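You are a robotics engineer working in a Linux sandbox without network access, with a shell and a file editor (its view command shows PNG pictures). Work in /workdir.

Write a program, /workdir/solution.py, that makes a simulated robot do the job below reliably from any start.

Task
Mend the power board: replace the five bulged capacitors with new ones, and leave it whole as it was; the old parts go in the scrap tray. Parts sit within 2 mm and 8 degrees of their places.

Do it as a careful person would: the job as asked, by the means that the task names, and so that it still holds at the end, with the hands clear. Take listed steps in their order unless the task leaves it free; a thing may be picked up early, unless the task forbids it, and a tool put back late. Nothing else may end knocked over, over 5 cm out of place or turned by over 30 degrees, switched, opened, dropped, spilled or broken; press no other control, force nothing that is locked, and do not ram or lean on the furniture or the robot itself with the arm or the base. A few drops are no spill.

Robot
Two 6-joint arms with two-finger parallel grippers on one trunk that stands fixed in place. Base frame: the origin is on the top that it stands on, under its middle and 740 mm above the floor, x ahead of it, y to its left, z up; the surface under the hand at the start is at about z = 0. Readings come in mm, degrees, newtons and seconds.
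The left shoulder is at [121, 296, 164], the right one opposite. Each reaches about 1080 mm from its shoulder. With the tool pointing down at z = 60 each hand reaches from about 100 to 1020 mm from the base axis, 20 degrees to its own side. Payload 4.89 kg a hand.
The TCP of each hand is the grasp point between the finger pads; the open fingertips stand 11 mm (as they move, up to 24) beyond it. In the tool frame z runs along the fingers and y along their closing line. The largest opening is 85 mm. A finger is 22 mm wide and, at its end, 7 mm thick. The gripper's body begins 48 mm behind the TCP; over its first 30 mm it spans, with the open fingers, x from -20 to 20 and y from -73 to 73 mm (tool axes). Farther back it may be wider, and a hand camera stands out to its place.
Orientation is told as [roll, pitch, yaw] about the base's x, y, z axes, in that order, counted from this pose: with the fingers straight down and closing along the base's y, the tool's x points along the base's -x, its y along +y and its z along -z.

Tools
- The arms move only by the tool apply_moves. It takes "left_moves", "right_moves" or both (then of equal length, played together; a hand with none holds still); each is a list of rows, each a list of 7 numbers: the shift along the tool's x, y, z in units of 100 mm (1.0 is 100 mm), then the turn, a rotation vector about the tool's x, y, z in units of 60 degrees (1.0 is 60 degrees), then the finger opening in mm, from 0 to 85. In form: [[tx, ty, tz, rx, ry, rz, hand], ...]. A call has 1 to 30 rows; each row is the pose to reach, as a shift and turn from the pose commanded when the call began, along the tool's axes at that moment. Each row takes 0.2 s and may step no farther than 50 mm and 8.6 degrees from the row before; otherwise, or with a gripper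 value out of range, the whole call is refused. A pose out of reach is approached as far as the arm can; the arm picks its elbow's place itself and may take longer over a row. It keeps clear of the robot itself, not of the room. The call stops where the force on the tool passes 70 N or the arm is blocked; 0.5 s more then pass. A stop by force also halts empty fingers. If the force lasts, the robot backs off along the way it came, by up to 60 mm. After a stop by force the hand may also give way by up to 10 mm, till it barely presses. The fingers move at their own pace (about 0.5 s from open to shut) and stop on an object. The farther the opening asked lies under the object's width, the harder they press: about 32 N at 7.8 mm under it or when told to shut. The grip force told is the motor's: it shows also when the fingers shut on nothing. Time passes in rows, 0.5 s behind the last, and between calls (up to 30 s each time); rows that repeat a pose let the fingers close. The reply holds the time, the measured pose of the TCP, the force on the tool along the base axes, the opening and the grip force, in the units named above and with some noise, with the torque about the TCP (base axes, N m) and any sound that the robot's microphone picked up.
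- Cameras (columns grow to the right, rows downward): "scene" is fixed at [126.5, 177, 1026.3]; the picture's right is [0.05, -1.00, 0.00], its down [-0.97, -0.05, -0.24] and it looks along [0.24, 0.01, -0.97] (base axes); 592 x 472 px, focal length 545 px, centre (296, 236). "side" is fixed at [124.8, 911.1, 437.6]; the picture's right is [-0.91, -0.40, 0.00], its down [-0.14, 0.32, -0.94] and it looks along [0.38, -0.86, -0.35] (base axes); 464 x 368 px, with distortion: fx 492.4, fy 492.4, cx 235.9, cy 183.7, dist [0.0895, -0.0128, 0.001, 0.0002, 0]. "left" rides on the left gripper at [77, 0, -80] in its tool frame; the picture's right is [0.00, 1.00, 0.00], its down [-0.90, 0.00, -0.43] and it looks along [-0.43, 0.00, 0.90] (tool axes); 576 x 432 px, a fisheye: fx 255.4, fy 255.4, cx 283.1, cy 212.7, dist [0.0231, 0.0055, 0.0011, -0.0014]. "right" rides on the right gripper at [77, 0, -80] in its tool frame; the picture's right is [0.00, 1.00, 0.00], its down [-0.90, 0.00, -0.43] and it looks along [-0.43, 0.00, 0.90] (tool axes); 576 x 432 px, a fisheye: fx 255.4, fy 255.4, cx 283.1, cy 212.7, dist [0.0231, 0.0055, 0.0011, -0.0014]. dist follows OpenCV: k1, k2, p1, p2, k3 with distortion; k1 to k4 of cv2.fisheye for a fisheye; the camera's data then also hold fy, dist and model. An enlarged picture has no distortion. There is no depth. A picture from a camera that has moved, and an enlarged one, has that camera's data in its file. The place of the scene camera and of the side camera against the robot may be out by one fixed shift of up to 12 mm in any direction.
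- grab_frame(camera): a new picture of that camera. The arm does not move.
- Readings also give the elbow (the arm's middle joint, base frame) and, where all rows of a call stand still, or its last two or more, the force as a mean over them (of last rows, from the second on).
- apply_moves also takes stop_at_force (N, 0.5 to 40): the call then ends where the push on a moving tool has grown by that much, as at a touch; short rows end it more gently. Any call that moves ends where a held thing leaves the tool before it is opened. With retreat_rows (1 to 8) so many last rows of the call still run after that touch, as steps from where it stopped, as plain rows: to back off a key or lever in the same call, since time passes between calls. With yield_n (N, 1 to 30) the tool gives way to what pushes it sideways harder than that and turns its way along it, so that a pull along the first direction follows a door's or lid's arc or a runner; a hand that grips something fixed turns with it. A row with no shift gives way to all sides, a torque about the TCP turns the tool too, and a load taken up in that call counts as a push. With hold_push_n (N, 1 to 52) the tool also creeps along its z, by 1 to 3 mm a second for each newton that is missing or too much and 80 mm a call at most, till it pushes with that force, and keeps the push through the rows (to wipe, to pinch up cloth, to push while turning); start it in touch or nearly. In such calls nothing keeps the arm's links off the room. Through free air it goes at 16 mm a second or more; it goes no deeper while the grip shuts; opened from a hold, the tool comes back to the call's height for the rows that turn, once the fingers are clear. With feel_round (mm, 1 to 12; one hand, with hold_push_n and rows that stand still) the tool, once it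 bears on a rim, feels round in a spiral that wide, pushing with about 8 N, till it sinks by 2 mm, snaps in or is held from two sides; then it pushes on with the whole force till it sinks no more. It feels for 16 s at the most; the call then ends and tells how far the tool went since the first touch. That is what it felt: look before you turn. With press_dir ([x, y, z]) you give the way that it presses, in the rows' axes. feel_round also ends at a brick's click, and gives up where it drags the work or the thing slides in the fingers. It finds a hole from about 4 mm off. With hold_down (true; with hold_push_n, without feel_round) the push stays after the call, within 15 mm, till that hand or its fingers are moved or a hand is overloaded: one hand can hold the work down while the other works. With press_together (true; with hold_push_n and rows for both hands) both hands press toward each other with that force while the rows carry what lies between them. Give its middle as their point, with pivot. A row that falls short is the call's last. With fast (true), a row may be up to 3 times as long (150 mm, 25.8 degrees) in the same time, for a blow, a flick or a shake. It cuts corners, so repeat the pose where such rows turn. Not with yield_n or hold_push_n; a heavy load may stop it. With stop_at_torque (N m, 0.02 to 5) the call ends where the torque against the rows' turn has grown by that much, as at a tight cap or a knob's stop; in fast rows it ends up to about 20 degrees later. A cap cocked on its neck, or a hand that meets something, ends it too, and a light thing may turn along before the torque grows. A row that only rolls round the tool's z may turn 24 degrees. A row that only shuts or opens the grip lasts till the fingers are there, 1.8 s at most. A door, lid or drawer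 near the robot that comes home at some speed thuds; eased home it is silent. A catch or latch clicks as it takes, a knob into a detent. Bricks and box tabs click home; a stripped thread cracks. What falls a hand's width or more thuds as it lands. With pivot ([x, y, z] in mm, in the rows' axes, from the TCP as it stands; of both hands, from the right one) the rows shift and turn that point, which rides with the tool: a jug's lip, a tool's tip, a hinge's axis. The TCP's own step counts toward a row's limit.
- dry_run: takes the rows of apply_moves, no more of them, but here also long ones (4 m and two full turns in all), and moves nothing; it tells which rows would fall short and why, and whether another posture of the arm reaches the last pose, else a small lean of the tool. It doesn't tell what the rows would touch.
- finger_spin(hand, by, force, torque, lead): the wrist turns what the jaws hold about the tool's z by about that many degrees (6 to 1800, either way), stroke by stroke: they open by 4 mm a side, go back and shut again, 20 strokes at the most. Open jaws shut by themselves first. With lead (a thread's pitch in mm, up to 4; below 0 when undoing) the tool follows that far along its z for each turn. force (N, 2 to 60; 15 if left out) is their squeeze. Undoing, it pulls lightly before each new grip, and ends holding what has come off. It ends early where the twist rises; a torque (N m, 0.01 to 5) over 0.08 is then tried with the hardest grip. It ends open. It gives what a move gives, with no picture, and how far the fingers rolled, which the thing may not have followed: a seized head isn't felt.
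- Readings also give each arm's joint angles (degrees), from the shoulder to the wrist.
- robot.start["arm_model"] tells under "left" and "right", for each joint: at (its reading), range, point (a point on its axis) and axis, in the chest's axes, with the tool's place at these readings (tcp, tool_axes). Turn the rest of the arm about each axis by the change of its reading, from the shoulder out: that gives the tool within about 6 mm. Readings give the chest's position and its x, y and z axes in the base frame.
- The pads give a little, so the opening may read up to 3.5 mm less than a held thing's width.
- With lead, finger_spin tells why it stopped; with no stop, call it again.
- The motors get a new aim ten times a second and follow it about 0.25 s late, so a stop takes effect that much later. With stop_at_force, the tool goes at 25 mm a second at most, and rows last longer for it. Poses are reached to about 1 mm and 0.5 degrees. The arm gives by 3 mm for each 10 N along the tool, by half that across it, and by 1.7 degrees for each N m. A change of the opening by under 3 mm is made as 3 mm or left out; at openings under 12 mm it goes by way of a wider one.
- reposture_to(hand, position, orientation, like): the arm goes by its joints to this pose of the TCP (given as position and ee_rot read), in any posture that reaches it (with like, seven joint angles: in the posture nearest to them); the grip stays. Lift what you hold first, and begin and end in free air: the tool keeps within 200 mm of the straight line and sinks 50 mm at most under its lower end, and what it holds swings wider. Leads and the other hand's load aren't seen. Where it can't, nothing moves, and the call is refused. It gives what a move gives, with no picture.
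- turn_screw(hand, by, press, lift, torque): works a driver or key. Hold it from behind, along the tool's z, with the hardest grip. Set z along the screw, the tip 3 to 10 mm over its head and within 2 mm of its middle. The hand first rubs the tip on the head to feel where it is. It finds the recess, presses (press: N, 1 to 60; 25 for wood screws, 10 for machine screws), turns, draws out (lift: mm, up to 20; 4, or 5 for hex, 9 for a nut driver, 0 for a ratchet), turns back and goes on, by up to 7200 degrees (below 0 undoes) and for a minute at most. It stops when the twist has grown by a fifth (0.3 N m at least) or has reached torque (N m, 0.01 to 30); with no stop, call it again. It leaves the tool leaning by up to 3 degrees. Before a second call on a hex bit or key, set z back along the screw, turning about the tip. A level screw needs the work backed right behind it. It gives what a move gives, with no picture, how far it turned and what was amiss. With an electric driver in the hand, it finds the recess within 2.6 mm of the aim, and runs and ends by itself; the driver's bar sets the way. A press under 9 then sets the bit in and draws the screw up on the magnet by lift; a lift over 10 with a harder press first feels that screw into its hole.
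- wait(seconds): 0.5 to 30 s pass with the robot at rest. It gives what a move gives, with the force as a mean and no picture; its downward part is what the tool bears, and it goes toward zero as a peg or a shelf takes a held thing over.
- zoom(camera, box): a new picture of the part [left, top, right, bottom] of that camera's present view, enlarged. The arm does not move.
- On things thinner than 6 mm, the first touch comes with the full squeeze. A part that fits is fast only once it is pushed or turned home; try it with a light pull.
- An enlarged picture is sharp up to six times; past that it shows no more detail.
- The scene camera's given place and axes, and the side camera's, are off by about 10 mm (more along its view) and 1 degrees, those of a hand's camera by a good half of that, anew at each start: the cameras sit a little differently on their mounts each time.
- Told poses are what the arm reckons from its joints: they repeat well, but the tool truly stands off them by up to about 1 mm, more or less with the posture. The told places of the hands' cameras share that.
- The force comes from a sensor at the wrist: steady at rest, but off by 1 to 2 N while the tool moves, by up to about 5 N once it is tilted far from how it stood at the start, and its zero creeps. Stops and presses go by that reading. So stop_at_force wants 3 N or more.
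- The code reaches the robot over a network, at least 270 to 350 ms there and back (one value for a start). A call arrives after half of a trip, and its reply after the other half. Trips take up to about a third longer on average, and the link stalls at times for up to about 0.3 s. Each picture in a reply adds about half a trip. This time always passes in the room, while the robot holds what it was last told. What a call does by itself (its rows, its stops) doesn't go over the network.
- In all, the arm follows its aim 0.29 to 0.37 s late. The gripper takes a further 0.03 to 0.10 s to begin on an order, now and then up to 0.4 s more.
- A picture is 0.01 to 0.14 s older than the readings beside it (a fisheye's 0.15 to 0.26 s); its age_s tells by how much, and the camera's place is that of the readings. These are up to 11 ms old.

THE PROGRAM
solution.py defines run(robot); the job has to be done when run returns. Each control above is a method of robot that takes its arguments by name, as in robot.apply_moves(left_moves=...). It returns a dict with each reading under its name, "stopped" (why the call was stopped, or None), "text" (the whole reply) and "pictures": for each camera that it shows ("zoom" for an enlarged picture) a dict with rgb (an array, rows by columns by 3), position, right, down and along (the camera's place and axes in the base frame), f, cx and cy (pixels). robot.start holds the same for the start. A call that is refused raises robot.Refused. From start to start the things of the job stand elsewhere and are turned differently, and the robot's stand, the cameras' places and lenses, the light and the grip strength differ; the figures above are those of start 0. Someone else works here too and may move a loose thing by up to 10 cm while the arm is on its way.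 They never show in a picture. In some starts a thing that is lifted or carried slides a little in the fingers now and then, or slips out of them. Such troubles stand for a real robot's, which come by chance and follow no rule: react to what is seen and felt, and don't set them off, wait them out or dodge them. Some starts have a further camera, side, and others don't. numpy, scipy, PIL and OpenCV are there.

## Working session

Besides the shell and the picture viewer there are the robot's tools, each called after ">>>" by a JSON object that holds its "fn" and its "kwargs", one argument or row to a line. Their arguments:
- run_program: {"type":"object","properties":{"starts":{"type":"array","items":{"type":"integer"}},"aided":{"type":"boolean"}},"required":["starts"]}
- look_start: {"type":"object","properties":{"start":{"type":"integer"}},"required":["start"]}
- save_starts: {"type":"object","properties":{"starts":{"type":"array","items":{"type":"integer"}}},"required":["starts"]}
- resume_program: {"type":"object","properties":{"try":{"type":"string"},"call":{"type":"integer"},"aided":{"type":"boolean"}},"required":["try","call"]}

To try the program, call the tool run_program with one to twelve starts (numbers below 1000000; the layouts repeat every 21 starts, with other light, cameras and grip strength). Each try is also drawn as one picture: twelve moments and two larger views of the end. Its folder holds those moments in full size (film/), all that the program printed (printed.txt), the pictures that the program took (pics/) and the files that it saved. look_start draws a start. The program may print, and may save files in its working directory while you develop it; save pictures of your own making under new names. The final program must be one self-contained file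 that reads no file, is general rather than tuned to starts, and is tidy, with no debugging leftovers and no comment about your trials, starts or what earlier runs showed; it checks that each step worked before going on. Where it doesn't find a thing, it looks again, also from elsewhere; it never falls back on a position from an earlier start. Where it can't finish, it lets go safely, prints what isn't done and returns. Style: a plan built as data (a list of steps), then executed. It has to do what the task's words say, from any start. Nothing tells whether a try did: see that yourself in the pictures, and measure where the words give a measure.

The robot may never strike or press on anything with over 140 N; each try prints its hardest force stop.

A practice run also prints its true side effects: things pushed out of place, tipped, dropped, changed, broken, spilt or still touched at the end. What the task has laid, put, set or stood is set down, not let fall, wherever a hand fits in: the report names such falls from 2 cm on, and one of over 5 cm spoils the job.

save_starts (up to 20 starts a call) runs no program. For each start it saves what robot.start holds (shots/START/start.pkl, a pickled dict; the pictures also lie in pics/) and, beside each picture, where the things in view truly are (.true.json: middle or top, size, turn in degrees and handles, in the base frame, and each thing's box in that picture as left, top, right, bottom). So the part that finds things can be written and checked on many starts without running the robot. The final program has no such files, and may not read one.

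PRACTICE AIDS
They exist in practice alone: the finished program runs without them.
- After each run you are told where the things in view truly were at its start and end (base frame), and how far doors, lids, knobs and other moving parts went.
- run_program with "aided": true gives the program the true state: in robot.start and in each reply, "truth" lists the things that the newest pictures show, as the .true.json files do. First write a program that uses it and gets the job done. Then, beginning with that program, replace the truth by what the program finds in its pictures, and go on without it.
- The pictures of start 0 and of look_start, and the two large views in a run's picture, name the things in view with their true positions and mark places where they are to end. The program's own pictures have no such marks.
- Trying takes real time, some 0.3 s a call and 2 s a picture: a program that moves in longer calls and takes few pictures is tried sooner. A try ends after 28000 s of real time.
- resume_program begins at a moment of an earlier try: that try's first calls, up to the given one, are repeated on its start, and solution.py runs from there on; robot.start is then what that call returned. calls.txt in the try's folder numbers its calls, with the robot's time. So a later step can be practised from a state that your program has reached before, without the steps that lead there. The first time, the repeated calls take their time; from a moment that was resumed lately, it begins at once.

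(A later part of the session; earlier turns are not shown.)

View /workdir/w/t.png

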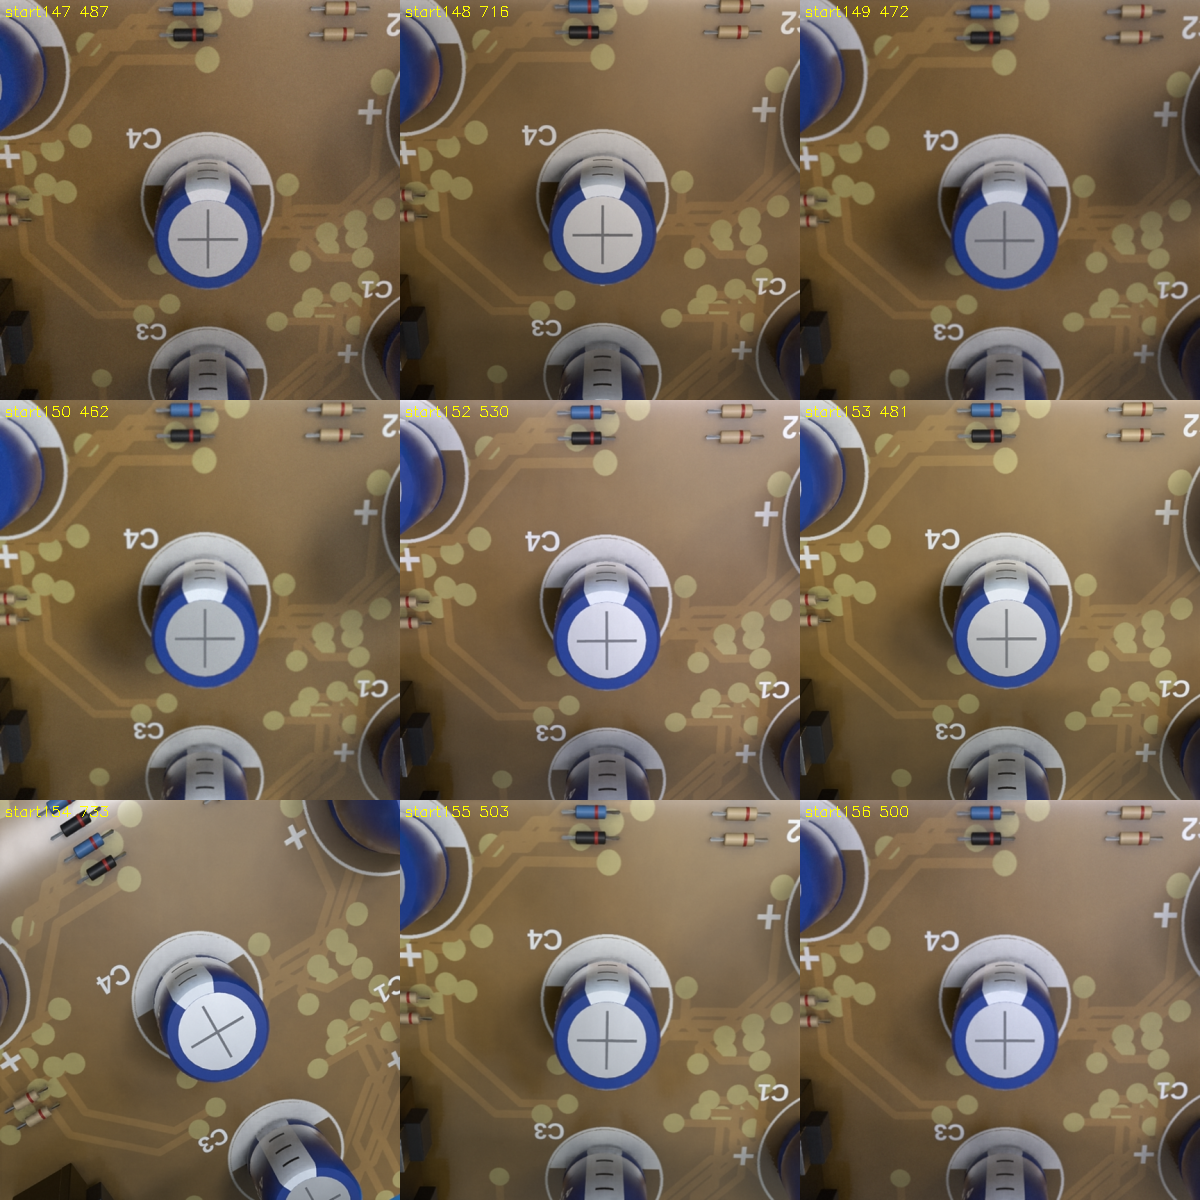

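View /workdir/runs/045_start151/film.png

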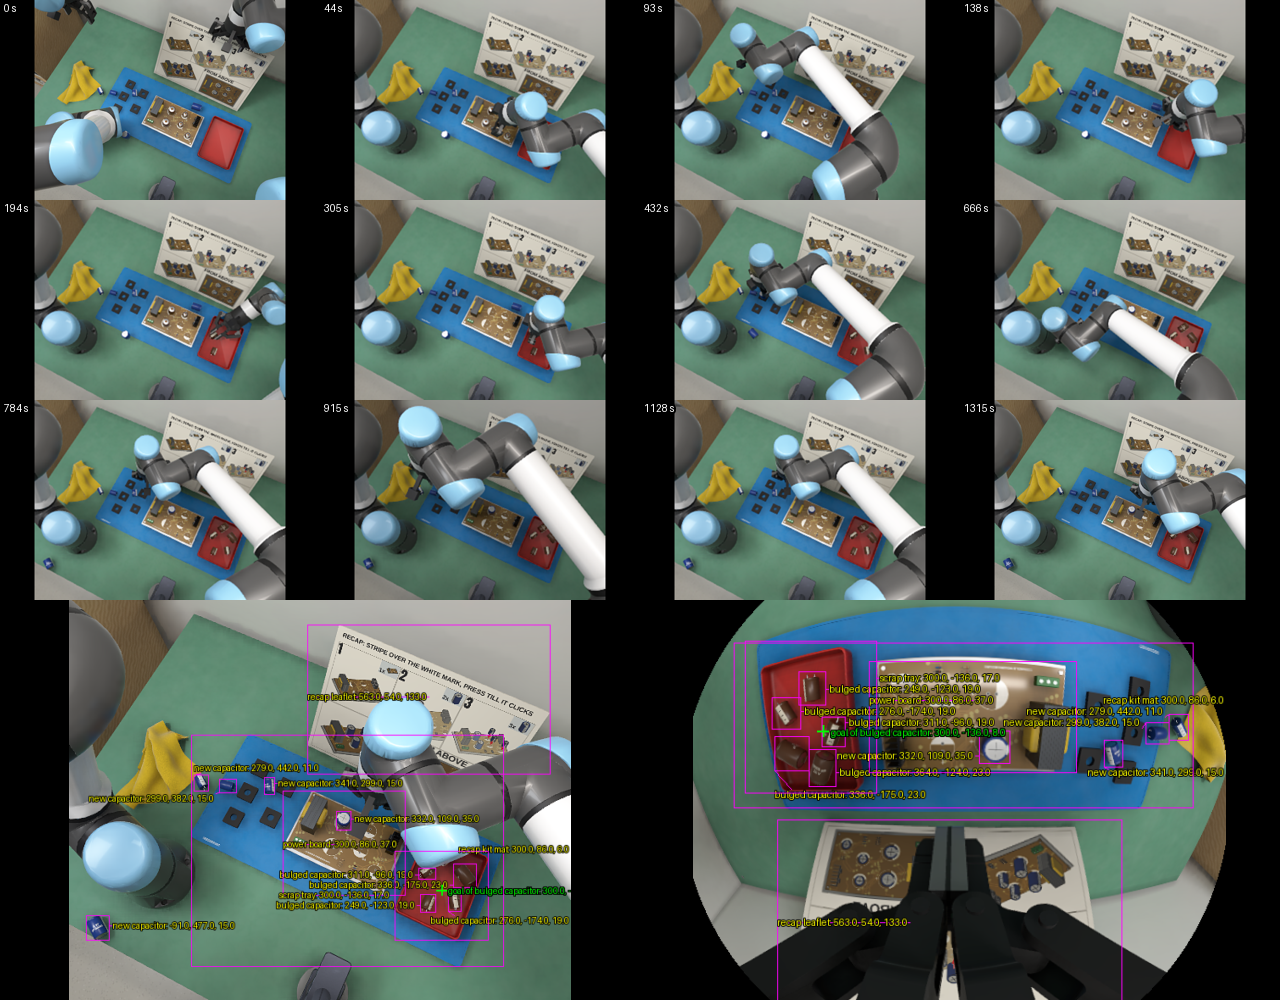

